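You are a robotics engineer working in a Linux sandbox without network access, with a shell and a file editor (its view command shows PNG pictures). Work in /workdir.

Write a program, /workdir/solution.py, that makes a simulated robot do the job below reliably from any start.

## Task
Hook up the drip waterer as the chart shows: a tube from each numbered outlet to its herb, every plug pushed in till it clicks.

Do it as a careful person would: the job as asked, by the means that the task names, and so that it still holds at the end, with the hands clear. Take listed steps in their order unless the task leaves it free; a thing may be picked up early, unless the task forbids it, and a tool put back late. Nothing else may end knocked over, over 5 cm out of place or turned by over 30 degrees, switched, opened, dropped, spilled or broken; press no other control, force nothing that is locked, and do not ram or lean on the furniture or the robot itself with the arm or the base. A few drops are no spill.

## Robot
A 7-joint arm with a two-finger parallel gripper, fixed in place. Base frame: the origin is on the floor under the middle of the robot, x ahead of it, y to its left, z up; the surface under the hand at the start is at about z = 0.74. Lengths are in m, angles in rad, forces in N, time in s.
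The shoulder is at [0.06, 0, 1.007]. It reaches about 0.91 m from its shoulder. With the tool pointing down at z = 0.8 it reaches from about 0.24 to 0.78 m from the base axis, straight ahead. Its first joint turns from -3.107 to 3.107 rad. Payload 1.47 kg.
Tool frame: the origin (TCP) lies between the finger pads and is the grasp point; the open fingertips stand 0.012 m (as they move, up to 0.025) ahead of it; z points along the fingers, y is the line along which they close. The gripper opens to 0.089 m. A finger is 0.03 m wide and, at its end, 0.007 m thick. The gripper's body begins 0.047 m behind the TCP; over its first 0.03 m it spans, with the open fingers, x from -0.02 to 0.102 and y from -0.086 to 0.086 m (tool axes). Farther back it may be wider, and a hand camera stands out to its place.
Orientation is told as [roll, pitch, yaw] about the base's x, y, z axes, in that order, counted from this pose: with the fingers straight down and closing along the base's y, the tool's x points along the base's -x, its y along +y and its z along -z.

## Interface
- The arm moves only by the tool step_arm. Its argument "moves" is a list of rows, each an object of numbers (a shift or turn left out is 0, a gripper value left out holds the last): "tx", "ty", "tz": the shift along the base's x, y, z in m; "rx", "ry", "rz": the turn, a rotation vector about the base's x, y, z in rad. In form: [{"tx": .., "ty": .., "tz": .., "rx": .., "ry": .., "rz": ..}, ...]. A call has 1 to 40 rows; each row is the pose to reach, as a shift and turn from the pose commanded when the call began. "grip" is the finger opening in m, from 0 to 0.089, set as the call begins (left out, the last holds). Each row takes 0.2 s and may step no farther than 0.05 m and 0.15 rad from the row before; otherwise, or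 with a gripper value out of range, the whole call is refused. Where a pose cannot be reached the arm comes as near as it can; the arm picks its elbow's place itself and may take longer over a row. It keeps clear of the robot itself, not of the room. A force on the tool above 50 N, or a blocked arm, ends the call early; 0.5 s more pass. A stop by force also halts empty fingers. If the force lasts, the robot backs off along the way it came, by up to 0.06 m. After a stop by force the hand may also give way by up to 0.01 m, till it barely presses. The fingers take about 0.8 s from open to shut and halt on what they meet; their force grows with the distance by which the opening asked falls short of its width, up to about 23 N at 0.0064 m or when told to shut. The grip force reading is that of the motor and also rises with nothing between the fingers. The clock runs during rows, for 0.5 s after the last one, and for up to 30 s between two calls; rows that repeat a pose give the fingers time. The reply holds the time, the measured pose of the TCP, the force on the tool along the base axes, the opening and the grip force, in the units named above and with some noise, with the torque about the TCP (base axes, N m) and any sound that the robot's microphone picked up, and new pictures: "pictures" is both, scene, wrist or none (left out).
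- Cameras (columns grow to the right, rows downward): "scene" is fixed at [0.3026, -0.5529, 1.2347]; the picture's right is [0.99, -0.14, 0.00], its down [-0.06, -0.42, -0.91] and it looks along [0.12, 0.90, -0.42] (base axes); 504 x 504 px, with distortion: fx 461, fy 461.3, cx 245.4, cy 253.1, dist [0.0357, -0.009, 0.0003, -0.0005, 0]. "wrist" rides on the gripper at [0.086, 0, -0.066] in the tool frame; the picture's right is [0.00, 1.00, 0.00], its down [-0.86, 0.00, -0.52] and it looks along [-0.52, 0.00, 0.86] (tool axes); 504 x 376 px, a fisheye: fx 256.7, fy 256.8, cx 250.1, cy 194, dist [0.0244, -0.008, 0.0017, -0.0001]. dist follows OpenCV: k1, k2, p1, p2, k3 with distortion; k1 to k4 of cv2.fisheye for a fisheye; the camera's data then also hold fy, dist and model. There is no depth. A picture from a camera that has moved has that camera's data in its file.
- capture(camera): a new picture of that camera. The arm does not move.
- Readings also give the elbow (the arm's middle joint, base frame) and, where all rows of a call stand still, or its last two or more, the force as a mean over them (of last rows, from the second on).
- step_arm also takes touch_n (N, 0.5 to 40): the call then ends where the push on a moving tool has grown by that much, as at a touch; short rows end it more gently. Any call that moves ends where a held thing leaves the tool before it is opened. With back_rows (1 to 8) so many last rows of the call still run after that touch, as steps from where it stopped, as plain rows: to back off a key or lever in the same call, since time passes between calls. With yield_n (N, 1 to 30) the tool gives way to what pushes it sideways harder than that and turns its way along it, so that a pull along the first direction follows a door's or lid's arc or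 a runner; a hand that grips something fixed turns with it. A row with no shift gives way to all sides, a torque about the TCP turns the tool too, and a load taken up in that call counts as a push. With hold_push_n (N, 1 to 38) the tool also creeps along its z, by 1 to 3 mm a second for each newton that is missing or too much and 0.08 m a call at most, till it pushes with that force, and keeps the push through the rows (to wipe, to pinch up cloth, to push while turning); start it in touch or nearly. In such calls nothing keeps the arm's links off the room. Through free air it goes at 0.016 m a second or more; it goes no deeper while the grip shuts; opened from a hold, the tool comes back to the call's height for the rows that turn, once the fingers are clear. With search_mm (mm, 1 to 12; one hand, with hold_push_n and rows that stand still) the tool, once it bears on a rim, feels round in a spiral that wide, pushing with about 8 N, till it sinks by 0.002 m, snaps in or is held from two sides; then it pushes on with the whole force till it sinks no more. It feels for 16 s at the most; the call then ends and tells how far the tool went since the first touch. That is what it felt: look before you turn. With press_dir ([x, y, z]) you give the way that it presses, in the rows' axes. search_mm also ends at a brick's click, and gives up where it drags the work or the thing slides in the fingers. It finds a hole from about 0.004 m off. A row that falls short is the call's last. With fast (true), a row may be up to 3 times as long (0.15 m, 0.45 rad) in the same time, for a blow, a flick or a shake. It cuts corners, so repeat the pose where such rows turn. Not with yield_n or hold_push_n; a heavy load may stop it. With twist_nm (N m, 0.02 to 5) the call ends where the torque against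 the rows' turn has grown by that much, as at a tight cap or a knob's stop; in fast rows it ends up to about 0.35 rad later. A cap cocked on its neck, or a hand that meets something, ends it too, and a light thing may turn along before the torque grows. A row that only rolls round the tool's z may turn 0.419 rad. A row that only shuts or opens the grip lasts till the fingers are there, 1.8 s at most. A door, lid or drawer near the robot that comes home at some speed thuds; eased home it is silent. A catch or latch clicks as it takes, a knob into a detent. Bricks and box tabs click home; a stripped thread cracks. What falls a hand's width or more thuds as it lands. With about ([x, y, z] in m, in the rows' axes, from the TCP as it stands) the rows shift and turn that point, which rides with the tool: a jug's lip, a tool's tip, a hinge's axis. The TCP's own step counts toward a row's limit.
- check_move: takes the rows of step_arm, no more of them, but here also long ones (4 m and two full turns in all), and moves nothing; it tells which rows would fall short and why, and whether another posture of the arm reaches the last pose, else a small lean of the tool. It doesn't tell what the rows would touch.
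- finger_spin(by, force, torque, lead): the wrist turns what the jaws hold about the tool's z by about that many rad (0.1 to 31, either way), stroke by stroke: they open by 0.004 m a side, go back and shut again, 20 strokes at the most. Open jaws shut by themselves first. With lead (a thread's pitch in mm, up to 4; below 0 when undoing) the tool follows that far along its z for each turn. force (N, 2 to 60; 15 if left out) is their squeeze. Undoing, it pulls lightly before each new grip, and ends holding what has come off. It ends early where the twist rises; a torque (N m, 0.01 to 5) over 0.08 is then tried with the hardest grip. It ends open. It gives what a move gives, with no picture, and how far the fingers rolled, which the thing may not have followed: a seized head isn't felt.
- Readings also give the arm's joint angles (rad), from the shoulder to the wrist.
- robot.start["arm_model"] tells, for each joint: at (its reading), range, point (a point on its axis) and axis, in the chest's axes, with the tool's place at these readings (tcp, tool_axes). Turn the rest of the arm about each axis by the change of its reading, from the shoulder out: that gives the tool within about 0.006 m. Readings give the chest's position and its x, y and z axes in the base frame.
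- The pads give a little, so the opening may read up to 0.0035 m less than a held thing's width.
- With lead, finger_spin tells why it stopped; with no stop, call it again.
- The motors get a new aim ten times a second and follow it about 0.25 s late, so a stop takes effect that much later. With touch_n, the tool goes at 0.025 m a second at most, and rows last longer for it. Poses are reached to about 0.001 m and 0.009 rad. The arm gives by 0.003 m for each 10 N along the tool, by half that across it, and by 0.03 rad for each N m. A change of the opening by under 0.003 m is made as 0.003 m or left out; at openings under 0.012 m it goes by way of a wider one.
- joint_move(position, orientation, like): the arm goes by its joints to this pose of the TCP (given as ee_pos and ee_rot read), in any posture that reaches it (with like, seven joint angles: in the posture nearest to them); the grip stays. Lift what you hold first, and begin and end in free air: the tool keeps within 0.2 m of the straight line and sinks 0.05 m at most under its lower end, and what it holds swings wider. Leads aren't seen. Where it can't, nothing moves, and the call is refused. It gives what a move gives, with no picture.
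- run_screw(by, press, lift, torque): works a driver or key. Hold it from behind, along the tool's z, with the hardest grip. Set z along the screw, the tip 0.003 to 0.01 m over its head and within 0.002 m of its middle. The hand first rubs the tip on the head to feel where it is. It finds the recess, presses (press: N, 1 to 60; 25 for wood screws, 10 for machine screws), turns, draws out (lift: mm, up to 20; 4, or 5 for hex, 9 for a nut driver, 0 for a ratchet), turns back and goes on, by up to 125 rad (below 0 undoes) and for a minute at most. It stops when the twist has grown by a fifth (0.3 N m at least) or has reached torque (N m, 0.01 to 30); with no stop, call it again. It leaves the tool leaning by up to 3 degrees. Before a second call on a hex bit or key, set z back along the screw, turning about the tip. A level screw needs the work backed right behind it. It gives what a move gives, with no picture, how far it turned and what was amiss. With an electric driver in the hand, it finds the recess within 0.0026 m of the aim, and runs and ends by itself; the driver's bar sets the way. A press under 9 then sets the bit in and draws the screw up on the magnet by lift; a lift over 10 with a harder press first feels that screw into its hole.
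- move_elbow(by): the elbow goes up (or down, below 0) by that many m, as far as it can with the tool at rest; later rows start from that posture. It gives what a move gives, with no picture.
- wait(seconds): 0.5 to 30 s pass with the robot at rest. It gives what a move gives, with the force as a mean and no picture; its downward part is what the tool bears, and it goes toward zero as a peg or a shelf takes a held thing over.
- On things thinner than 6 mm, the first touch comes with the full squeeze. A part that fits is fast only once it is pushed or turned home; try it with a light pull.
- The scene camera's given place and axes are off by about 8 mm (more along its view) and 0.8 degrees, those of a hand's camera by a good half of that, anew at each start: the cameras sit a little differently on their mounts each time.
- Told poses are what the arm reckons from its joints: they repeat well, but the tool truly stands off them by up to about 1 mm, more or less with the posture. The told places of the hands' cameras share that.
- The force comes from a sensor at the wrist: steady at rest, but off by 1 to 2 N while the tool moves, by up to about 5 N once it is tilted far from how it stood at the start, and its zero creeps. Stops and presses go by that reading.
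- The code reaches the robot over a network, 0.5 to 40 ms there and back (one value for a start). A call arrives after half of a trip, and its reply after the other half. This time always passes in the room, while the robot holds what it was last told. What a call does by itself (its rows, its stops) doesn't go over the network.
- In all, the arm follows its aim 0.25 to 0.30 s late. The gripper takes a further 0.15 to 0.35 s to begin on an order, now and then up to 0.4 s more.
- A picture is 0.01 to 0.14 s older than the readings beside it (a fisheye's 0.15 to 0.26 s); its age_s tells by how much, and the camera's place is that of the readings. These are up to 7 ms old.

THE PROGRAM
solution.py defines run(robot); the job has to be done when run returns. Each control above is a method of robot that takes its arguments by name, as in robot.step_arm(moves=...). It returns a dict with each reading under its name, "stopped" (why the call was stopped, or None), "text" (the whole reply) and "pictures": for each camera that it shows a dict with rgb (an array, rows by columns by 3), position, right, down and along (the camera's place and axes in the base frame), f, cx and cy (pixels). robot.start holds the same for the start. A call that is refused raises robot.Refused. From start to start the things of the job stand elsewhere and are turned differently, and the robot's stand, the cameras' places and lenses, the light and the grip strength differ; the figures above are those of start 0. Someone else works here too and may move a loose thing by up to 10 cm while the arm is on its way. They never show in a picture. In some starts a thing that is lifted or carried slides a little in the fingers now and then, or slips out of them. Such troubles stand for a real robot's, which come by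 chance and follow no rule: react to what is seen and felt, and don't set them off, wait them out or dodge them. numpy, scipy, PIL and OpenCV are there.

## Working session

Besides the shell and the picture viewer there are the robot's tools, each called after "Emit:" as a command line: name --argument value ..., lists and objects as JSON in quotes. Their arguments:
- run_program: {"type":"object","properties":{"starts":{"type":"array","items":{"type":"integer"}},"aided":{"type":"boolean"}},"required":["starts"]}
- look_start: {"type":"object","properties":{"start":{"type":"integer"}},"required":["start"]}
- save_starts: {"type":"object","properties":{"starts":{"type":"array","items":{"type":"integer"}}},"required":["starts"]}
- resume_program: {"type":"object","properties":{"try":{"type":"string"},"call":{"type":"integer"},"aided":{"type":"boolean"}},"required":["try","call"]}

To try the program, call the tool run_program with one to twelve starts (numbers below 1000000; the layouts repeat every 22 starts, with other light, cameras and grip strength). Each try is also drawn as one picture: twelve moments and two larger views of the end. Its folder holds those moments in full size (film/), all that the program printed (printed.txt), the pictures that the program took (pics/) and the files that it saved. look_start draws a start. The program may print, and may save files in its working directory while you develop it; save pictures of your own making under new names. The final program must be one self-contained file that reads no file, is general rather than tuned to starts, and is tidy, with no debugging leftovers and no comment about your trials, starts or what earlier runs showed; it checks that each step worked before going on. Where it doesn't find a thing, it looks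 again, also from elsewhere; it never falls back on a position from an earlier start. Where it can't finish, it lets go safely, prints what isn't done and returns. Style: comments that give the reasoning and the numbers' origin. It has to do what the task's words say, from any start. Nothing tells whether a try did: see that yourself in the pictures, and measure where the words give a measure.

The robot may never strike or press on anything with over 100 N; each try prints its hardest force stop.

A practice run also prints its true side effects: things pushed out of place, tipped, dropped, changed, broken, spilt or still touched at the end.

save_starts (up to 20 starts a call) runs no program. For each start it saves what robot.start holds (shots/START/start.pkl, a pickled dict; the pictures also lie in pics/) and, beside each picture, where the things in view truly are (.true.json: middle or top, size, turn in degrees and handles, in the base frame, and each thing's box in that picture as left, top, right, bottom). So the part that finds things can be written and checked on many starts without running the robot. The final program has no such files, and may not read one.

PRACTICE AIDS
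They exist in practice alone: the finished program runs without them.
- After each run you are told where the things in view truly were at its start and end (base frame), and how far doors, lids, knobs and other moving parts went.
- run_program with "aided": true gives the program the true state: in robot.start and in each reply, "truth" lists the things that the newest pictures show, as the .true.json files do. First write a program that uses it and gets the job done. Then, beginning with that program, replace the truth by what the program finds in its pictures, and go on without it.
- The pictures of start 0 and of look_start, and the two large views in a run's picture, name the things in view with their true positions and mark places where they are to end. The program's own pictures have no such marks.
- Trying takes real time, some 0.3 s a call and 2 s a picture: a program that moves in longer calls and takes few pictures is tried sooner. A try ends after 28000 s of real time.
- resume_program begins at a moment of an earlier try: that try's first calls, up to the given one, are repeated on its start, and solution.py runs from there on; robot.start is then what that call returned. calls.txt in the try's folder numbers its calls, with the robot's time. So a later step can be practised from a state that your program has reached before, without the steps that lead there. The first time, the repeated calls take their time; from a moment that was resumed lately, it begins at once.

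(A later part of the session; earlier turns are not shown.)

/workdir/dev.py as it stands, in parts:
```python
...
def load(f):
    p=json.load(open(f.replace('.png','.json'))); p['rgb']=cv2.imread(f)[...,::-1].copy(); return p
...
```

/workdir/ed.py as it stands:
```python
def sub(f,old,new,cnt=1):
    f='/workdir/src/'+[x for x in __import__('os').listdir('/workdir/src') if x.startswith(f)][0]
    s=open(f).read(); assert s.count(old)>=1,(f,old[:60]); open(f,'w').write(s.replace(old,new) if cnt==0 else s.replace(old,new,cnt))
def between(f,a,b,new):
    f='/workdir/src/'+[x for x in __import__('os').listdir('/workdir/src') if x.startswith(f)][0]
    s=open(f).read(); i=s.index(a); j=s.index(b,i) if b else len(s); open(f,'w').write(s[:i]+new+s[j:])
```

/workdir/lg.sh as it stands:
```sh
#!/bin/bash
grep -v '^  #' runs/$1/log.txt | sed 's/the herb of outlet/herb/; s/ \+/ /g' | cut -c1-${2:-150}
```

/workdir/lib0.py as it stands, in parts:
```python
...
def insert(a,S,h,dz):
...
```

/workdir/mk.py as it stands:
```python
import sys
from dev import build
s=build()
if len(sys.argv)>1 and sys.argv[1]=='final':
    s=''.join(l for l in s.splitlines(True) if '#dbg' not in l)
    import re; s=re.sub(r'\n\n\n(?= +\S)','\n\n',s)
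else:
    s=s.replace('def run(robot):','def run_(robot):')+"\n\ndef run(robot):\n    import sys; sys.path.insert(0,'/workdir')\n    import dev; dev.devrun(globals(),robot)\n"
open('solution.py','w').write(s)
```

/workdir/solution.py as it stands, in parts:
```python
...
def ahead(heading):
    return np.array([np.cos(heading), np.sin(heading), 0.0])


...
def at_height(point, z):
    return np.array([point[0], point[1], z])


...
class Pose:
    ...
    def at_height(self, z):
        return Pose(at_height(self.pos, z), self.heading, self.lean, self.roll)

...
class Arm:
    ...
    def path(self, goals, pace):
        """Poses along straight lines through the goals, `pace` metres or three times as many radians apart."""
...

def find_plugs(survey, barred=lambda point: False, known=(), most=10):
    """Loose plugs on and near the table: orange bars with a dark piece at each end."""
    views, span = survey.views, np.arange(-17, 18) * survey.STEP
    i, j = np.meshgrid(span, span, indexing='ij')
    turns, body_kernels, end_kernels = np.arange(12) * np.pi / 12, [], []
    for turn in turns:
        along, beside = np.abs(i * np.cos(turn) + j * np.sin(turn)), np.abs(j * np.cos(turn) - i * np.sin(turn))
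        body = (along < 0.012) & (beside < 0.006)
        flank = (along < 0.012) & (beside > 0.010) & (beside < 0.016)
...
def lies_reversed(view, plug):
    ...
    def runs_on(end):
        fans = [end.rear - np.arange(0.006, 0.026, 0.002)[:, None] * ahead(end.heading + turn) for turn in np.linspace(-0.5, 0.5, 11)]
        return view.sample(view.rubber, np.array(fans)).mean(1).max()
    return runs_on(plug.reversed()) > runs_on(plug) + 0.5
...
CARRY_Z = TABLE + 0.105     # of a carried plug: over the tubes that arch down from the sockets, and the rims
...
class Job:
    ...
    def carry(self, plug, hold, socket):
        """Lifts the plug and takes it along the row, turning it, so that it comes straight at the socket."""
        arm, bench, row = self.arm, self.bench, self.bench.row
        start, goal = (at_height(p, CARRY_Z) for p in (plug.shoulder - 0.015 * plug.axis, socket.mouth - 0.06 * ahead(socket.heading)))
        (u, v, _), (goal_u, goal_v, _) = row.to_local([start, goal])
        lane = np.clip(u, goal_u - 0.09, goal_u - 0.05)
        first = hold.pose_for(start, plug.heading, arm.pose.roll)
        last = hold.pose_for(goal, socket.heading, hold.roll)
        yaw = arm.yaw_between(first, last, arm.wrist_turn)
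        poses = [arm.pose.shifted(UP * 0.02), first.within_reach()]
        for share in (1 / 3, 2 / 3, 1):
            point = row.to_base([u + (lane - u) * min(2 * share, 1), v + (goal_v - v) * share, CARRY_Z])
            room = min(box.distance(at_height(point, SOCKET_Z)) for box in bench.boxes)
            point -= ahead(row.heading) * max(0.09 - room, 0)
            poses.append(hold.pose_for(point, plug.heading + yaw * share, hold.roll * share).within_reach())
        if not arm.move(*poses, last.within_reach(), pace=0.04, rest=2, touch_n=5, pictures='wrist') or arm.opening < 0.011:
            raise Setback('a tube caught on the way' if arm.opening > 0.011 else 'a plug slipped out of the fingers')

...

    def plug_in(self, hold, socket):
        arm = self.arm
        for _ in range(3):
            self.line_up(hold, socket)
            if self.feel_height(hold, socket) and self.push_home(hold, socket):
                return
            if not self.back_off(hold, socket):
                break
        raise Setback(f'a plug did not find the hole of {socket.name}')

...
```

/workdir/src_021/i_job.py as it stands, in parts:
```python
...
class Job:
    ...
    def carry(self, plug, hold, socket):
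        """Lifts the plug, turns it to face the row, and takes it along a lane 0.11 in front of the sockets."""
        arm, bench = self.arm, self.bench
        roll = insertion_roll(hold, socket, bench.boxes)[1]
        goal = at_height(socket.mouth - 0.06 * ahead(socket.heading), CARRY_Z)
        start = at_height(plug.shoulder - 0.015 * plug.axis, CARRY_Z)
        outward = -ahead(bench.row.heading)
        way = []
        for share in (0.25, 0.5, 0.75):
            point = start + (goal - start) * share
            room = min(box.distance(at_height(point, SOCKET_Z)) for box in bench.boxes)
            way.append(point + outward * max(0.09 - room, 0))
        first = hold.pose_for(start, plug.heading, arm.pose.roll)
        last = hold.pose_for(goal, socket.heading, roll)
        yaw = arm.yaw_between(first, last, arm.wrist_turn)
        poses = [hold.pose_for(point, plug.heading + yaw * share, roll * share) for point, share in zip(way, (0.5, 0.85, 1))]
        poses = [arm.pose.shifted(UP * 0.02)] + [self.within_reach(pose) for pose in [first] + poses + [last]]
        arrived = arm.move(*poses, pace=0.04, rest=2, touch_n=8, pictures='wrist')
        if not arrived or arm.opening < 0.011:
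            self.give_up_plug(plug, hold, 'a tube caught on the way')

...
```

```bash
cd /workdir; cp -r src src_054; python - <<'E'
from ed import *
sub('i',"""    def plug_in(self, hold, socket):
        arm = self.arm
""","""    def plug_in(self, hold, socket):
""")
sub('g',"""        fans = [end.rear - np.arange(0.006, 0.026, 0.002)[:, None] * ahead(end.heading + turn) for turn in np.linspace(-0.5, 0.5, 11)]
""","""        steps = np.arange(0.006, 0.026, 0.002)[:, None]
        fans = [end.rear - steps * ahead(end.heading + turn) for turn in np.linspace(-0.5, 0.5, 11)]
""")
sub('i',"""        start, goal = (at_height(p, CARRY_Z) for p in (plug.shoulder - 0.015 * plug.axis, socket.mouth - 0.06 * ahead(socket.heading)))
""","""        start = at_height(plug.shoulder - 0.015 * plug.axis, CARRY_Z)
        goal = at_height(socket.mouth - 0.06 * ahead(socket.heading), CARRY_Z)
""")
E
grep -n "find_plugs(" src/*.py; python - <<'E'
import sys; sys.path.insert(0,'/workdir')
from ed import *
sub('c',"def find_plugs(survey, barred=lambda point: False, known=(), most=10):","def find_plugs(survey, barred, known=(), most=10):")
E
python mk.py final; awk 'length>132 {print FILENAME": "FNR": "length}' solution.py; python -c "import solution"; grep -n "dbg\|say(" solution.py; cp solution.py final_055.py
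```

```text
src/c_plugs.py:108:def find_plugs(survey, barred=lambda point: False, known=(), most=10):
src/h_bench.py:84:            plugs = find_plugs(Survey(views, self.row), self.inside_a_box)
src/h_bench.py:126:            plugs += find_plugs(self.survey, self.inside_a_box, plugs, 10 - len(plugs))
```

Emit:
run_program --starts '[70,71,72,73,74,75,76,81,83,87]'

```text
start 70: the program ran to its end; ended at 1427 s after 471 calls; force stops 0; side effects: none; picture: runs/054_start70/film.png
truly, at the start (base frame, m): drip tube middle [0.435, 0.11, 0.743]; tube plug middle [0.399, 0.402, 0.747], turned -5.0 degrees; tube plug middle [0.469, -0.183, 0.747], turned -7.0 degrees; drip tube middle [0.437, 0.295, 0.745]; tube plug middle [0.421, 0.59, 0.747], turned 5.0 degrees; tube plug middle [0.373, 0.012, 0.748], turned 158.0 degrees; drip tube middle [0.489, 0.096, 0.743]; tube plug middle [0.47, 0.394, 0.747], turned 3.0 degrees; tube plug middle [0.508, -0.202, 0.747], turned -176.0 degrees; drip tube middle [0.518, 0.263, 0.743]; tube plug middle [0.519, 0.561, 0.747], turned -1.0 degrees; tube plug middle [0.516, -0.036, 0.747], turned -180.0 degrees; drip tube middle [0.56, 0.276, 0.743]; tube plug middle [0.554, 0.574, 0.747], turned 1.0 degrees; tube plug middle [0.566, -0.023, 0.747], turned -178.0 degrees; long herb box middle [0.683, -0.064, 0.826], turned -92.0 degrees
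truly, at the end (base frame, m): drip tube middle [0.535, 0.295, 0.794]; tube plug middle [0.637, 0.439, 0.802], turned 110.0 degrees; tube plug middle [0.609, 0.327, 0.801], turned 100.0 degrees; drip tube middle [0.456, 0.119, 0.767]; tube plug middle [0.603, 0.167, 0.802], turned -94.0 degrees; tube plug middle [0.598, 0.049, 0.802], turned -102.0 degrees; drip tube middle [0.486, 0.043, 0.767]; tube plug middle [0.605, 0.208, 0.801], turned -89.0 degrees; tube plug middle [0.59, -0.17, 0.802], turned -98.0 degrees; drip tube middle [0.475, 0.122, 0.766]; tube plug middle [0.608, 0.287, 0.802], turned -89.0 degrees; tube plug middle [0.594, -0.06, 0.801], turned -102.0 degrees; drip tube middle [0.493, 0.361, 0.767]; tube plug middle [0.611, 0.556, 0.801], turned 102.0 degrees; tube plug middle [0.605, 0.247, 0.802], turned 88.0 degrees; short herb box middle [0.711, 0.52, 0.826], turned -77.0 degrees
All five tubes are plugged in as the chart shows.

start 71: the program ran to its end; ended at 1925 s after 725 calls; force stops 0; side effects: none; picture: runs/054_start71/film.png
truly, at the start (base frame, m): drip tube middle [0.34, 0.399, 0.745]; tube plug middle [0.415, 0.686, 0.747], turned -11.0 degrees; tube plug middle [0.306, 0.108, 0.747], turned -172.0 degrees; drip tube middle [0.354, 0.381, 0.743]; tube plug middle [0.354, 0.678, 0.747], turned -7.0 degrees; tube plug middle [0.357, 0.085, 0.747], turned -9.0 degrees; drip tube middle [0.426, 0.162, 0.745]; tube plug middle [0.406, 0.46, 0.748], turned -104.0 degrees; tube plug middle [0.439, -0.136, 0.747], turned 179.0 degrees; drip tube middle [0.4, 0.26, 0.743]; tube plug middle [0.423, 0.557, 0.747], turned -2.0 degrees; tube plug middle [0.385, -0.037, 0.747], turned -176.0 degrees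; drip tube middle [0.46, 0.293, 0.743]; tube plug middle [0.461, 0.592, 0.747], turned -1.0 degrees; tube plug middle [0.458, -0.005, 0.747], turned -180.0 degrees
truly, at the end (base frame, m): drip tube middle [0.392, 0.166, 0.773]; tube plug middle [0.531, 0.273, 0.801], turned 160.0 degrees; tube plug middle [0.525, 0.158, 0.801], turned 81.0 degrees; drip tube middle [0.363, 0.479, 0.77]; tube plug middle [0.498, 0.545, 0.802], turned 79.0 degrees; tube plug middle [0.528, 0.433, 0.802], turned -92.0 degrees; drip tube middle [0.401, 0.224, 0.773]; tube plug middle [0.528, 0.393, 0.802], turned -86.0 degrees; tube plug middle [0.525, 0.048, 0.802], turned -99.0 degrees; drip tube middle [0.41, 0.148, 0.77]; tube plug middle [0.531, 0.313, 0.801], turned -81.0 degrees; tube plug middle [0.523, -0.061, 0.802], turned -98.0 degrees; drip tube middle [0.401, 0.457, 0.769]; tube plug middle [0.483, 0.663, 0.802], turned 97.0 degrees; tube plug middle [0.529, 0.352, 0.803], turned 91.0 degrees; short herb box middle [0.579, 0.617, 0.826], turned -84.0 degrees
All five tubes are plugged in as the chart shows.

start 72: the program ran to its end; ended at 4167 s after 1708 calls; force stops 0; side effects: none; picture: runs/054_start72/film.png
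truly, at the start (base frame, m): drip tube middle [0.401, 0.183, 0.745]; tube plug middle [0.416, 0.481, 0.747], turned 179.0 degrees; tube plug middle [0.388, -0.114, 0.747], turned 3.0 degrees; drip tube middle [0.265, 0.253, 0.743]; tube plug middle [0.252, 0.551, 0.747], turned 2.0 degrees; tube plug middle [0.278, -0.045, 0.747], turned -177.0 degrees; drip tube middle [0.344, 0.344, 0.745]; tube plug middle [0.346, 0.643, 0.747], turned 3.0 degrees; tube plug middle [0.341, 0.046, 0.747], turned -177.0 degrees; drip tube middle [0.345, 0.342, 0.744]; tube plug middle [0.305, 0.638, 0.747], turned 54.0 degrees; tube plug middle [0.393, 0.048, 0.748], turned -11.0 degrees; drip tube middle [0.397, 0.255, 0.743]; tube plug middle [0.364, 0.552, 0.747], turned 1.0 degrees; tube plug middle [0.438, -0.04, 0.747], turned -174.0 degrees; drip waterer middle [0.572, 0.303, 0.816], turned -90.0 degrees
truly, at the end (base frame, m): drip tube middle [0.366, 0.17, 0.764]; tube plug middle [0.468, 0.344, 0.802], turned 89.0 degrees; tube plug middle [0.493, -0.015, 0.801], turned 93.0 degrees; drip tube middle [0.329, 0.158, 0.769]; tube plug middle [0.468, 0.224, 0.802], turned 84.0 degrees; tube plug middle [0.488, 0.095, 0.801], turned -98.0 degrees; drip tube middle [0.323, 0.429, 0.769]; tube plug middle [0.458, 0.589, 0.802], turned -62.0 degrees; tube plug middle [0.468, 0.304, 0.802], turned -92.0 degrees; drip tube middle [0.369, 0.459, 0.78]; tube plug middle [0.505, 0.479, 0.802], turned -69.0 degrees; tube plug middle [0.467, 0.383, 0.802], turned -88.0 degrees; drip tube middle [0.368, 0.062, 0.767]; tube plug middle [0.468, 0.264, 0.802], turned -89.0 degrees; tube plug middle [0.498, -0.125, 0.801], turned -94.0 degrees; short herb box middle [0.563, 0.571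, 0.826], turned -67.0 degrees
All five tubes are plugged in as the chart shows.

start 73: the program ran to its end; ended at 1326 s after 425 calls; force stops 0; side effects: none; picture: runs/054_start73/film.png
truly, at the start (base frame, m): drip tube middle [0.348, 0.209, 0.743]; tube plug middle [0.355, 0.508, 0.747], turned -2.0 degrees; tube plug middle [0.342, -0.089, 0.747], turned 179.0 degrees; drip tube middle [0.419, 0.278, 0.745]; tube plug middle [0.425, 0.576, 0.747], turned -176.0 degrees; tube plug middle [0.415, -0.02, 0.747], turned 3.0 degrees; drip tube middle [0.425, 0.301, 0.743]; tube plug middle [0.391, 0.598, 0.747], turned 2.0 degrees; tube plug middle [0.446, 0.005, 0.747], turned 179.0 degrees; drip tube middle [0.47, 0.129, 0.743]; tube plug middle [0.47, 0.428, 0.747], turned 0.0 degrees; tube plug middle [0.47, -0.169, 0.747], turned -180.0 degrees; drip tube middle [0.496, 0.286, 0.743]; tube plug middle [0.48, 0.584, 0.747], turned 3.0 degrees; tube plug middle [0.512, -0.012, 0.747], turned -177.0 degrees
truly, at the end (base frame, m): drip tube middle [0.441, 0.107, 0.77]; tube plug middle [0.562, 0.168, 0.802], turned 49.0 degrees; tube plug middle [0.616, 0.052, 0.802], turned -95.0 degrees; drip tube middle [0.454, 0.358, 0.768]; tube plug middle [0.605, 0.435, 0.802], turned 87.0 degrees; tube plug middle [0.575, 0.327, 0.802], turned 67.0 degrees; drip tube middle [0.469, 0.123, 0.765]; tube plug middle [0.572, 0.288, 0.801], turned -86.0 degrees; tube plug middle [0.612, -0.058, 0.801], turned -103.0 degrees; drip tube middle [0.473, 0.037, 0.768]; tube plug middle [0.564, 0.208, 0.801], turned -87.0 degrees; tube plug middle [0.607, -0.168, 0.802], turned -101.0 degrees; drip tube middle [0.461, 0.355, 0.768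]; tube plug middle [0.579, 0.551, 0.801], turned 102.0 degrees; tube plug middle [0.568, 0.247, 0.803], turned 84.0 degrees; short herb box middle [0.678, 0.515, 0.826], turned -78.0 degrees
All five tubes are plugged in as the chart shows.

start 74: the program ran to its end; ended at 1283 s after 389 calls; force stops 0; side effects: none; picture: runs/054_start74/film.png
truly, at the start (base frame, m): drip tube middle [0.3, 0.075, 0.743]; tube plug middle [0.282, 0.373, 0.747], turned 3.0 degrees; tube plug middle [0.318, -0.223, 0.747], turned -176.0 degrees; drip tube middle [0.337, 0.337, 0.743]; tube plug middle [0.341, 0.635, 0.747], turned -1.0 degrees; tube plug middle [0.333, 0.038, 0.747], turned 180.0 degrees; drip tube middle [0.361, 0.115, 0.743]; tube plug middle [0.376, 0.413, 0.747], turned -6.0 degrees; tube plug middle [0.361, -0.183, 0.747], turned -1.0 degrees; drip tube middle [0.415, 0.184, 0.744]; tube plug middle [0.392, 0.477, 0.747], turned 12.0 degrees; tube plug middle [0.351, -0.1, 0.748], turned -178.0 degrees; drip tube middle [0.469, 0.277, 0.743]; tube plug middle [0.489, 0.575, 0.747], turned -4.0 degrees; tube plug middle [0.449, -0.021, 0.747], turned 177.0 degrees
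truly, at the end (base frame, m): drip tube middle [0.361, 0.14, 0.77]; tube plug middle [0.506, 0.181, 0.802], turned 24.0 degrees; tube plug middle [0.513, 0.067, 0.802], turned -103.0 degrees; drip tube middle [0.372, 0.403, 0.77]; tube plug middle [0.528, 0.449, 0.802], turned 84.0 degrees; tube plug middle [0.515, 0.34, 0.802], turned -97.0 degrees; drip tube middle [0.381, 0.064, 0.771]; tube plug middle [0.508, 0.221, 0.801], turned -90.0 degrees; tube plug middle [0.484, -0.151, 0.802], turned -104.0 degrees; drip tube middle [0.394, 0.377, 0.769]; tube plug middle [0.515, 0.567, 0.802], turned 96.0 degrees; tube plug middle [0.509, 0.26, 0.802], turned 85.0 degrees; drip tube middle [0.379, 0.139, 0.765]; tube plug middle [0.512, 0.3, 0.801], turned -90.0 degrees; tube plug middle [0.499, -0.042, 0.801], turned -106.0 degrees; short herb box middle [0.61, 0.521, 0.826], turned -83.0 degrees
All five tubes are plugged in as the chart shows.

start 75: the program ran to its end; ended at 1667 s after 578 calls; force stops 0; side effects: none; picture: runs/054_start75/film.png
truly, at the start (base frame, m): drip tube middle [0.192, -0.218, 0.743]; tube plug middle [0.49, -0.201, 0.747], turned -87.0 degrees; tube plug middle [-0.106, -0.236, 0.747], turned 93.0 degrees; drip tube middle [0.135, -0.229, 0.746]; tube plug middle [0.383, -0.293, 0.753], turned 44.0 degrees; tube plug middle [-0.117, -0.349, 0.747], turned -51.0 degrees; drip tube middle [0.24, -0.31, 0.745]; tube plug middle [0.534, -0.28, 0.747], turned -88.0 degrees; tube plug middle [-0.047, -0.278, 0.753], turned 140.0 degrees; drip tube middle [0.277, -0.286, 0.743]; tube plug middle [0.57, -0.234, 0.747], turned -83.0 degrees; tube plug middle [-0.017, -0.338, 0.747], turned 97.0 degrees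; drip tube middle [0.261, -0.377, 0.743]; tube plug middle [0.56, -0.372, 0.747], turned -89.0 degrees; tube plug middle [-0.037, -0.383, 0.747], turned 91.0 degrees; long herb box middle [0.001, -0.513, 0.826], turned -173.0 degrees
truly, at the end (base frame, m): drip tube middle [0.424, -0.286, 0.77]; tube plug middle [0.488, -0.438, 0.802], turned 4.0 degrees; tube plug middle [0.376, -0.432, 0.801], turned 173.0 degrees; drip tube middle [0.116, -0.31, 0.779]; tube plug middle [0.217, -0.437, 0.802], turned 2.0 degrees; tube plug middle [0.099, -0.412, 0.802], turned 6.0 degrees; drip tube middle [0.392, -0.318, 0.768]; tube plug middle [0.603, -0.41, 0.802], turned -163.0 degrees; tube plug middle [0.296, -0.434, 0.802], turned -175.0 degrees; drip tube middle [0.08, -0.318, 0.769]; tube plug middle [0.257, -0.436, 0.801], turned -168.0 degrees; tube plug middle [-0.118, -0.437, 0.802], turned -179.0 degrees; drip tube middle [0.145, -0.312, 0.771]; tube plug middle [0.337, -0.434, 0.802], turned -177.0 degrees; tube plug middle [-0.01, -0.424, 0.802], turned -175.0 degrees; short herb box middle [0.57, -0.51, 0.826], turned -166.0 degrees
All five tubes are plugged in as the chart shows.

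start 76: the program ran to its end; ended at 1250 s after 376 calls; force stops 0; side effects: none; picture: runs/054_start76/film.png
truly, at the start (base frame, m): drip tube middle [0.339, 0.174, 0.743]; tube plug middle [0.34, 0.472, 0.747], turned -1.0 degrees; tube plug middle [0.338, -0.125, 0.747], turned -180.0 degrees; drip tube middle [0.41, 0.306, 0.743]; tube plug middle [0.417, 0.605, 0.747], turned -2.0 degrees; tube plug middle [0.402, 0.008, 0.747], turned 179.0 degrees; drip tube middle [0.423, 0.192, 0.743]; tube plug middle [0.429, 0.49, 0.747], turned -2.0 degrees; tube plug middle [0.417, -0.107, 0.747], turned 179.0 degrees; drip tube middle [0.534, 0.11, 0.743]; tube plug middle [0.545, 0.408, 0.747], turned -2.0 degrees; tube plug middle [0.522, -0.188, 0.747], turned 178.0 degrees; drip tube middle [0.505, 0.287, 0.743]; tube plug middle [0.496, 0.585, 0.747], turned 2.0 degrees; tube plug middle [0.498, -0.011, 0.747], turned -6.0 degrees
truly, at the end (base frame, m): drip tube middle [0.408, 0.12, 0.77]; tube plug middle [0.568, 0.17, 0.802], turned -18.0 degrees; tube plug middle [0.545, 0.043, 0.802], turned -91.0 degrees; drip tube middle [0.437, 0.389, 0.77]; tube plug middle [0.602, 0.429, 0.802], turned 81.0 degrees; tube plug middle [0.568, 0.33, 0.802], turned -94.0 degrees; drip tube middle [0.443, 0.036, 0.771]; tube plug middle [0.569, 0.21, 0.801], turned -86.0 degrees; tube plug middle [0.544, -0.176, 0.802], turned -98.0 degrees; drip tube middle [0.461, 0.354, 0.769]; tube plug middle [0.581, 0.547, 0.802], turned 100.0 degrees; tube plug middle [0.568, 0.249, 0.802], turned 89.0 degrees; drip tube middle [0.432, 0.117, 0.766]; tube plug middle [0.568, 0.29, 0.802], turned -87.0 degrees; tube plug middle [0.544,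 -0.066, 0.801], turned -102.0 degrees; short herb box middle [0.678, 0.506, 0.826], turned -80.0 degrees
All five tubes are plugged in as the chart shows.

start 81: the program ran to its end; ended at 1247 s after 396 calls; force stops 0; side effects: none; picture: runs/054_start81/film.png
truly, at the start (base frame, m): drip tube middle [0.296, 0.403, 0.743]; tube plug middle [0.294, 0.701, 0.747], turned 0.0 degrees; tube plug middle [0.297, 0.104, 0.747], turned -179.0 degrees; drip tube middle [0.443, 0.475, 0.745]; tube plug middle [0.401, 0.77, 0.748], turned 9.0 degrees; tube plug middle [0.507, 0.185, 0.748], turned -117.0 degrees; drip tube middle [0.373, 0.291, 0.743]; tube plug middle [0.387, 0.589, 0.747], turned -3.0 degrees; tube plug middle [0.359, -0.007, 0.747], turned 178.0 degrees; drip tube middle [0.43, 0.246, 0.743]; tube plug middle [0.422, 0.544, 0.748], turned 2.0 degrees; tube plug middle [0.438, -0.053, 0.747], turned -178.0 degrees; drip tube middle [0.475, 0.304, 0.743]; tube plug middle [0.462, 0.602, 0.747], turned 3.0 degrees; tube plug middle [0.487, 0.006, 0.747], turned -177.0 degrees; drip waterer middle [0.612, 0.412, 0.816], turned -91.0 degrees
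truly, at the end (base frame, m): drip tube middle [0.378, 0.279, 0.77]; tube plug middle [0.507, 0.335, 0.802], turned -85.0 degrees; tube plug middle [0.546, 0.218, 0.802], turned -99.0 degrees; drip tube middle [0.395, 0.284, 0.766]; tube plug middle [0.51, 0.454, 0.801], turned -85.0 degrees; tube plug middle [0.535, 0.109, 0.801], turned -108.0 degrees; drip tube middle [0.4, 0.481, 0.773]; tube plug middle [0.525, 0.608, 0.802], turned 96.0 degrees; tube plug middle [0.51, 0.494, 0.802], turned -95.0 degrees; drip tube middle [0.403, 0.213, 0.77]; tube plug middle [0.507, 0.375, 0.801], turned -85.0 degrees; tube plug middle [0.523, 0.0, 0.802], turned -103.0 degrees; drip tube middle [0.39, 0.532, 0.77]; tube plug middle [0.508, 0.726, 0.802], turned 96.0 degrees; tube plug middle [0.508, 0.414, 0.802], turned 86.0 degrees; short herb box middle [0.604, 0.683, 0.826], turned -82.0 degrees
All five tubes are plugged in as the chart shows.

start 83: the program ran to its end; ended at 4086 s after 1815 calls; force stops 0; side effects: none; picture: runs/054_start83/film.png
truly, at the start (base frame, m): drip tube middle [0.268, -0.261, 0.745]; tube plug middle [0.557, -0.189, 0.747], turned -79.0 degrees; tube plug middle [-0.022, -0.331, 0.747], turned 105.0 degrees; drip tube middle [0.486, -0.332, 0.746]; tube plug middle [0.784, -0.336, 0.747], turned -90.0 degrees; tube plug middle [0.19, -0.352, 0.748], turned 112.0 degrees; drip tube middle [0.347, -0.244, 0.743]; tube plug middle [0.643, -0.271, 0.747], turned -91.0 degrees; tube plug middle [0.05, -0.241, 0.747], turned 96.0 degrees; drip tube middle [0.386, -0.374, 0.745]; tube plug middle [0.682, -0.398, 0.747], turned -86.0 degrees; tube plug middle [0.093, -0.322, 0.747], turned 83.0 degrees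; drip tube middle [0.475, -0.341, 0.743]; tube plug middle [0.767, -0.284, 0.747], turned -83.0 degrees; tube plug middle [0.184, -0.404, 0.747], turned -82.0 degrees
truly, at the end (base frame, m): drip tube middle [0.489, -0.305, 0.756]; tube plug middle [0.707, -0.434, 0.801], turned -5.0 degrees; tube plug middle [0.199, -0.293, 0.747], turned 96.0 degrees; drip tube middle [0.357, -0.309, 0.757]; tube plug middle [0.611, -0.43, 0.748], turned 44.0 degrees; tube plug middle [0.085, -0.212, 0.748], turned -119.0 degrees; drip tube middle [0.349, -0.248, 0.743]; tube plug middle [0.646, -0.272, 0.748], turned -94.0 degrees; tube plug middle [0.051, -0.244, 0.748], turned 90.0 degrees; drip tube middle [0.258, -0.317, 0.769]; tube plug middle [0.431, -0.412, 0.801], turned 10.0 degrees; tube plug middle [0.087, -0.443, 0.801], turned -174.0 degrees; drip tube middle [0.15, -0.311, 0.773]; tube plug middle [0.351, -0.419, 0.802], turned 8.0 degrees; tube plug middle [-0.024, -0.438, 0.802], turned 163.0 degrees; long herb box middle [0.082, -0.532, 0.826], turned 178.0 degrees
Stopped: the tubes could not be sorted out.
Not done: the tube from outlet 1 to its herb.
Not done: the tube from outlet 3 to its herb.
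Not done: the tube from outlet 5 to its herb.

start 87: the program ran to its end; ended at 1518 s after 520 calls; force stops 0; side effects: none; picture: runs/054_start87/film.png
truly, at the start (base frame, m): drip tube middle [0.299, 0.206, 0.745]; tube plug middle [0.367, 0.492, 0.75], turned -145.0 degrees; tube plug middle [0.293, -0.09, 0.747], turned -1.0 degrees; drip tube middle [0.263, 0.279, 0.743]; tube plug middle [0.255, 0.577, 0.747], turned -2.0 degrees; tube plug middle [0.274, -0.019, 0.747], turned -179.0 degrees; drip tube middle [0.365, 0.181, 0.744]; tube plug middle [0.343, 0.478, 0.747], turned -175.0 degrees; tube plug middle [0.418, -0.111, 0.747], turned 16.0 degrees; drip tube middle [0.391, 0.257, 0.746]; tube plug middle [0.451, 0.546, 0.748], turned -35.0 degrees; tube plug middle [0.327, -0.03, 0.748], turned 167.0 degrees; drip tube middle [0.406, 0.331, 0.743]; tube plug middle [0.342, 0.62, 0.747], turned 18.0 degrees; tube plug middle [0.423, 0.035, 0.747], turned -178.0 degrees
truly, at the end (base frame, m): drip tube middle [0.357, 0.368, 0.771]; tube plug middle [0.484, 0.49, 0.802], turned 81.0 degrees; tube plug middle [0.454, 0.377, 0.803], turned -78.0 degrees; drip tube middle [0.305, 0.163, 0.77]; tube plug middle [0.463, 0.218, 0.802], turned 75.0 degrees; tube plug middle [0.446, 0.095, 0.802], turned -89.0 degrees; drip tube middle [0.347, 0.092, 0.776]; tube plug middle [0.46, 0.258, 0.801], turned -76.0 degrees; tube plug middle [0.454, -0.124, 0.802], turned -94.0 degrees; drip tube middle [0.349, 0.417, 0.771]; tube plug middle [0.474, 0.609, 0.802], turned 94.0 degrees; tube plug middle [0.458, 0.297, 0.803], turned 90.0 degrees; drip tube middle [0.334, 0.168, 0.763]; tube plug middle [0.456, 0.338,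 0.801], turned -85.0 degrees; tube plug middle [0.45, -0.015, 0.801], turned -94.0 degrees; short herb box middle [0.568, 0.559, 0.826], turned -86.0 degrees
All five tubes are plugged in as the chart shows.
```

```bash
cd /workdir; ls runs/054_start83 runs/054_start83/film | head -40; ls runs/054_start83/pics | wc -l; cat seq.py; cat nl.py; cat ov.sh
```

```text
runs/054_start83:
calls.txt
film
film.png
pics
printed.txt
solution.py

runs/054_start83/film:
00_0s.png
01_119s.png
02_199s.png
03_399s.png
04_636s.png
05_1085s.png
06_1348s.png
07_1842s.png
08_2271s.png
09_3101s.png
10_3620s.png
11_4086s.png
914
"""python seq.py run [first] [last]: a table-level map for each sweep of a run without logs"""
import sys,glob,json,cv2,numpy as np
from off import *
d=sys.argv[1]; a,b=(int(x) for x in (sys.argv[2:4] or (0,99)))
fs=sorted(glob.glob(f'runs/{d}/pics/*_wrist.json'),key=lambda f:int(f.split('/')[-1].split('_')[0]))
P=[(f,json.load(open(f))) for f in fs]
groups=[];cur=[]
for f,p in P:
    if abs(p['position'][2]-1.10)<0.012 or (cur and abs(p['position'][2]-1.05)<0.012): cur.append((f,p))
    else:
        if len(cur)>=6: groups.append(cur)
        cur=[]
if len(cur)>=6: groups.append(cur)
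g=groups[0]; al=np.array(g[0][1]['right']); h=np.arctan2(al[1],al[0])+np.pi/2
pos=np.mean([p['position'] for _,p in g[:6]],0); fr=Frame(pos,h); fr=Frame(fr.to_base([0.07,0.025,0]),h)
ims=[]
for k,g in list(enumerate(groups,1))[a:b]:
    G=fr.grid(np.arange(0.06,-0.40,-0.002),np.arange(0.52,-0.56,-0.002),0.745); tot=np.zeros(G.shape[:2]+(3,)); w=np.zeros(G.shape[:2])
    best=np.full(G.shape[:2],9.)
    for f,p in g[:6]:
        v=View.__new__(View); v.axes=np.array([p['right'],p['down'],p['along']]).T; v.pos=np.array(p['position']); v.focal=np.array([p['f'],p['fy']]); v.centre=np.array([p['cx'],p['cy']]); v.dist=np.array(p['dist'])
        im=cv2.imread(f[:-4]+'png').astype(np.float32); px=v.project(G)
        ok=(px[...,1]<225)|((abs(px[...,0]-250)<70)&(px[...,1]<340)); ok&=(px[...,1]>1)&(np.hypot(px[...,0]-250,px[...,1]-190)<245)
        c=np.where(ok,norm((G-v.pos)[...,:2]*[1,1])+0*px[...,0],9); m=c<best; best[m]=c[m]; tot[m]=v.sample(im,G)[m]
    im=tot.astype(np.uint8); cv2.putText(im,f"{k} #{g[0][0].split('/')[-1][:3]} n{len(g)}",(4,16),0,.55,(255,0,255),2); ims.append(im)
while len(ims)%3: ims.append(ims[0]*0)
cv2.imwrite('v/a.png',np.vstack([np.hstack(ims[i:i+3]) for i in range(0,len(ims),3)])); print(len(groups))
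"""helpers for runs without logs"""
from off import *
def groups(d):
    fs=sorted(glob.glob(f'runs/{d}/pics/*_wrist.json'),key=lambda f:int(f.split('/')[-1].split('_')[0]))
    out=[];cur=[]
    for f in fs:
        z=json.load(open(f))['position'][2]
        if abs(z-1.10)<0.012 or (cur and abs(z-1.05)<0.012): cur.append(f[:-4]+'png')
        else:
            if len(cur)>=6: out.append(cur)
            cur=[]
    if len(cur)>=6: out.append(cur)
    return out
def setup(d):
    c=f'v/{d}.pkl'
    if os.path.exists(c): return pickle.load(open(c,'rb'))
    g=groups(d)[0][:6]; V=[View(fake(f),np.zeros(6)) for f in g]
    al=V[0].axes[:,0]; h=np.arctan2(al[1],al[0])+np.pi/2
    ax=np.array([[np.cos(h),np.sin(h)],[-np.sin(h),np.cos(h)]])
    L=np.array([v.pos[:2] for v in V])@ax.T; L=L[np.argsort(-L[:,1])]
    o=np.median(L-np.array(Bench.SWEEP),0)@ax
    b=Bench(None); b.row=Frame([*o,0],h); find_boxes(V,b.row,b.boxes)
    for _ in range(2): b.mount=calibrate(V,find_plugs(Survey(V,b.row),b.inside_a_box),b.mount)
    r=(o,h,b.mount); pickle.dump(r,open(c,'wb')); return r
def job_nl(d,k):
    o,h,m=setup(d); g=groups(d)[k-1]
    j=Job(type('R',(),dict(start=dict(fake(g[-1]),wrist_force=[0,0,0])))()); b=j.bench
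    b.mount=m; b.row=Frame([*o,0],h); b.sweep=lambda *a,**k:[]
    V=[View(fake(f),m) for f in g[:11]]
    for o,h in zip(b.sockets[:5],(9,6,8,7,5)): b.partner.update({o:b.sockets[h],b.sockets[h]:o}); b.sockets[h].name='herb '+o.name[-1]
    for s in b.sockets: s.plugged=True
    b.take_stock(V); return j
if __name__=='__main__':
    outs=[];L=[]
    for a in sys.argv[1:]:
        d,k=a.split(':'); j=job_nl(d,int(k)); b=j.bench
        print(a,[(round(p.cost),round(min(999,p.margin))) for i,p in enumerate(b.plugs) if p.mate in b.plugs[i:]],'hidden',[b.row.to_local(p.centre) for p in b.plugs if p.hidden])
        f=f'v/t{len(outs)}.png'; cv2.imwrite(f,draw(b.survey,b.boxes,b.plugs)); outs.append(f); L.append(a)
        p,s=j.choose(); print('   next',s and s.name,b.row.to_local(p.centre),s and j.hindrance(p,s),'aim',b.row.axes@p.aim)
    mont(outs,2,'v/a.png',1,L)
#!/bin/bash
./lg.sh $1 ${2:-130} | grep -v '^twist\|^cube\|^felt\|^in hand\|^touch\|^grip\|^enter\|^free\|^close\|^mount' | sed 's/boxes.*//; s/views \([0-9]*\) hid/v\1 h/; s/, '"''"')/)/g; s/== next /> /' | awk '/^stock/{printf "\n%s %s %s %s", $2,$3,$4,$5; next} {printf " | %s", $0}'; echo
```

View /workdir/runs/054_start83/film.png

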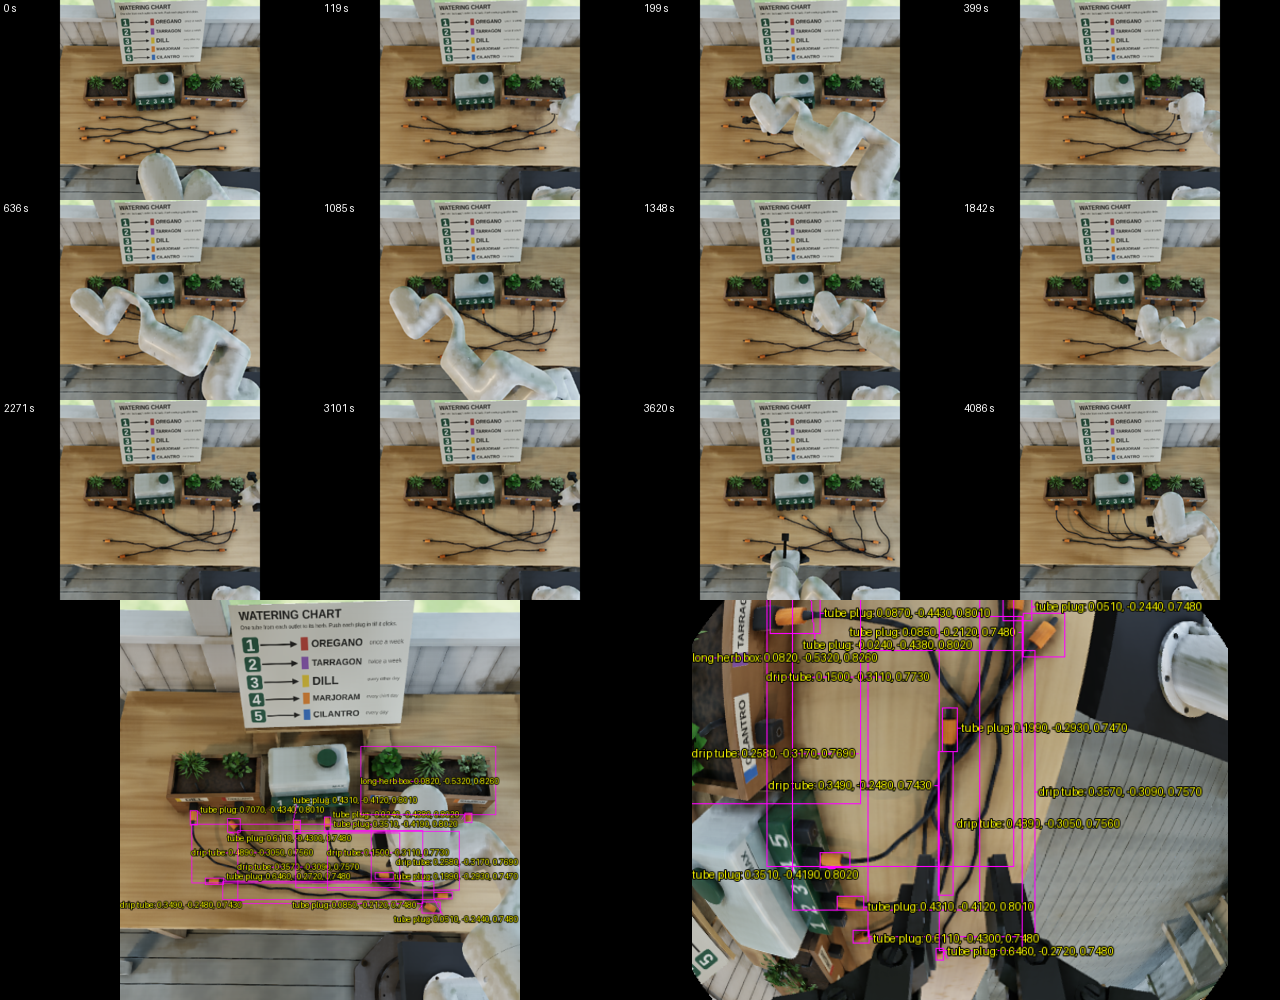

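View /workdir/runs/054_start72/film.png

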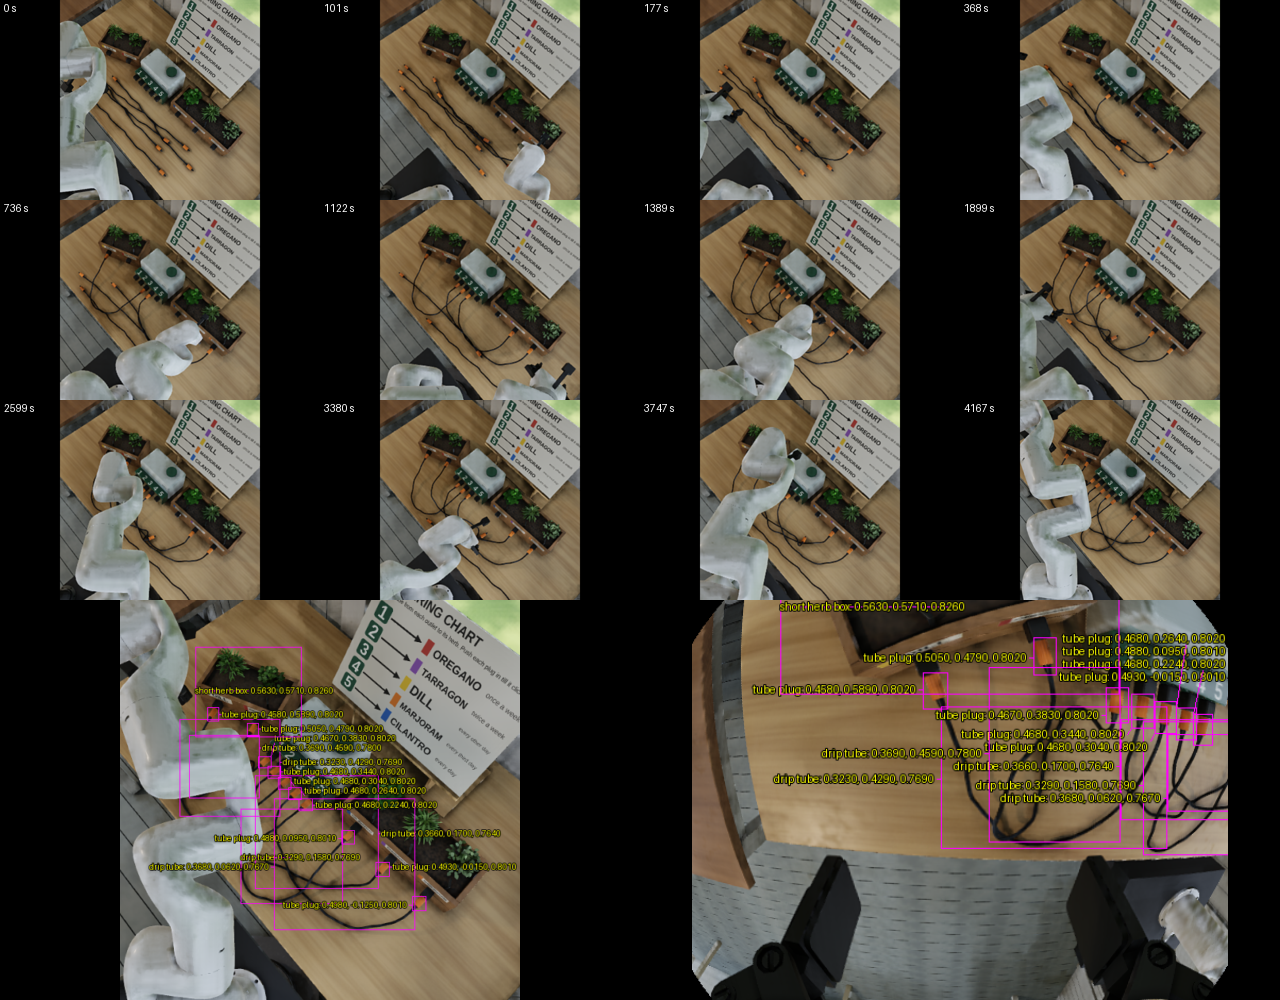

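Emit:
save_starts --starts '[70,71,72,73,74,75,76,81,83,87]'

```text
shots/70: start.pkl, pics/000_scene.true.json, pics/000_wrist.true.json
shots/71: start.pkl, pics/000_scene.true.json, pics/000_wrist.true.json
shots/72: start.pkl, pics/000_scene.true.json, pics/000_wrist.true.json
shots/73: start.pkl, pics/000_scene.true.json, pics/000_wrist.true.json
shots/74: start.pkl, pics/000_scene.true.json, pics/000_wrist.true.json
shots/75: start.pkl, pics/000_scene.true.json, pics/000_wrist.true.json
shots/76: start.pkl, pics/000_scene.true.json, pics/000_wrist.true.json
shots/81: start.pkl, pics/000_scene.true.json, pics/000_wrist.true.json
shots/83: start.pkl, pics/000_scene.true.json, pics/000_wrist.true.json
shots/87: start.pkl, pics/000_scene.true.json, pics/000_wrist.true.json
```

```bash
cd /workdir; cat > chk.py <<'E'
"""python chk.py <<< pasted end lines: compares end plugs with the true start places of the boxes"""
import json,sys,numpy as np
def boxes(s):
    out={}
    for cam in ('scene','wrist'):
        for t in json.load(open(f'shots/{s}/pics/000_{cam}.true.json')) if True else []:
            pass
    return out
E
python - <<'E'
import json
j=json.load(open('/workdir/shots/72/pics/000_scene.true.json'))
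print(type(j)); 
L=j if isinstance(j,list) else j.get('things',j)
for t in L:
    print({k:v for k,v in t.items() if k!='box'})
E
cat runs/054_start72/printed.txt | head
```

```text
<class 'dict'>
{'name': 'drip tube', 'centre': [0.401, 0.183, 0.745], 'corners': [[0.387, -0.093, 0.747], [0.387, -0.093, 0.747], [0.416, 0.459, 0.747], [0.416, 0.459, 0.747]], 'top_z': 0.748}
{'name': 'tube plug', 'centre': [0.416, 0.481, 0.747], 'size': [0.015, 0.015, 0.047], 'yaw': 179.0, 'tilt': 90, 'foot_top_z': [0.74, 0.755]}
{'name': 'tube plug', 'centre': [0.388, -0.114, 0.747], 'size': [0.015, 0.015, 0.047], 'yaw': 3.0, 'tilt': 90, 'foot_top_z': [0.74, 0.755]}
{'name': 'drip tube', 'centre': [0.265, 0.253, 0.743], 'corners': [[0.253, 0.53, 0.747], [0.277, -0.024, 0.747], [0.277, -0.024, 0.747], [0.253, 0.53, 0.747]], 'top_z': 0.747}
{'name': 'tube plug', 'centre': [0.252, 0.551, 0.747], 'size': [0.015, 0.015, 0.047], 'yaw': 2.0, 'tilt': 90, 'foot_top_z': [0.74, 0.755]}
{'name': 'tube plug', 'centre': [0.278, -0.045, 0.747], 'size': [0.015, 0.015, 0.047], 'yaw': -177.0, 'tilt': 90, 'foot_top_z': [0.74, 0.755]}
{'name': 'drip tube', 'centre': [0.344, 0.344, 0.745], 'corners': [[0.347, 0.621, 0.747], [0.34, 0.068, 0.747], [0.34, 0.068, 0.747], [0.347, 0.621, 0.747]], 'top_z': 0.749}
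{'name': 'tube plug', 'centre': [0.346, 0.643, 0.747], 'size': [0.015, 0.015, 0.047], 'yaw': 3.0, 'tilt': 90, 'foot_top_z': [0.738, 0.756]}
{'name': 'tube plug', 'centre': [0.341, 0.046, 0.747], 'size': [0.015, 0.015, 0.047], 'yaw': -177.0, 'tilt': 90, 'foot_top_z': [0.738, 0.756]}
{'name': 'drip tube', 'centre': [0.345, 0.342, 0.744], 'corners': [[0.307, 0.617, 0.747], [0.389, 0.069, 0.749], [0.389, 0.069, 0.749], [0.307, 0.617, 0.747]], 'top_z': 0.749}
{'name': 'tube plug', 'centre': [0.305, 0.638, 0.747], 'size': [0.015, 0.015, 0.047], 'yaw': 54.0, 'tilt': 90, 'foot_top_z': [0.74, 0.755]}
{'name': 'tube plug', 'centre': [0.393, 0.048, 0.748], 'size': [0.015, 0.015, 0.047], 'yaw': -11.0, 'tilt': 88, 'foot_top_z': [0.739, 0.757]}
{'name': 'drip tube', 'centre': [0.397, 0.255, 0.743], 'corners': [[0.364, 0.53, 0.747], [0.436, -0.019, 0.747], [0.436, -0.019, 0.747], [0.364, 0.53, 0.747]], 'top_z': 0.747}
{'name': 'tube plug', 'centre': [0.364, 0.552, 0.747], 'size': [0.015, 0.015, 0.047], 'yaw': 1.0, 'tilt': 90, 'foot_top_z': [0.74, 0.755]}
{'name': 'tube plug', 'centre': [0.438, -0.04, 0.747], 'size': [0.015, 0.015, 0.047], 'yaw': -174.0, 'tilt': 90, 'foot_top_z': [0.74, 0.755]}
{'name': 'drip waterer', 'centre': [0.572, 0.303, 0.816], 'size': [0.21, 0.184, 0.152], 'yaw': -90.0, 'tilt': 0, 'foot_top_z': [0.74, 0.892]}
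All five tubes are plugged in as the chart shows.
```

```bash
cd /workdir; python seq.py 054_start83 0 24
```

```text
60
```

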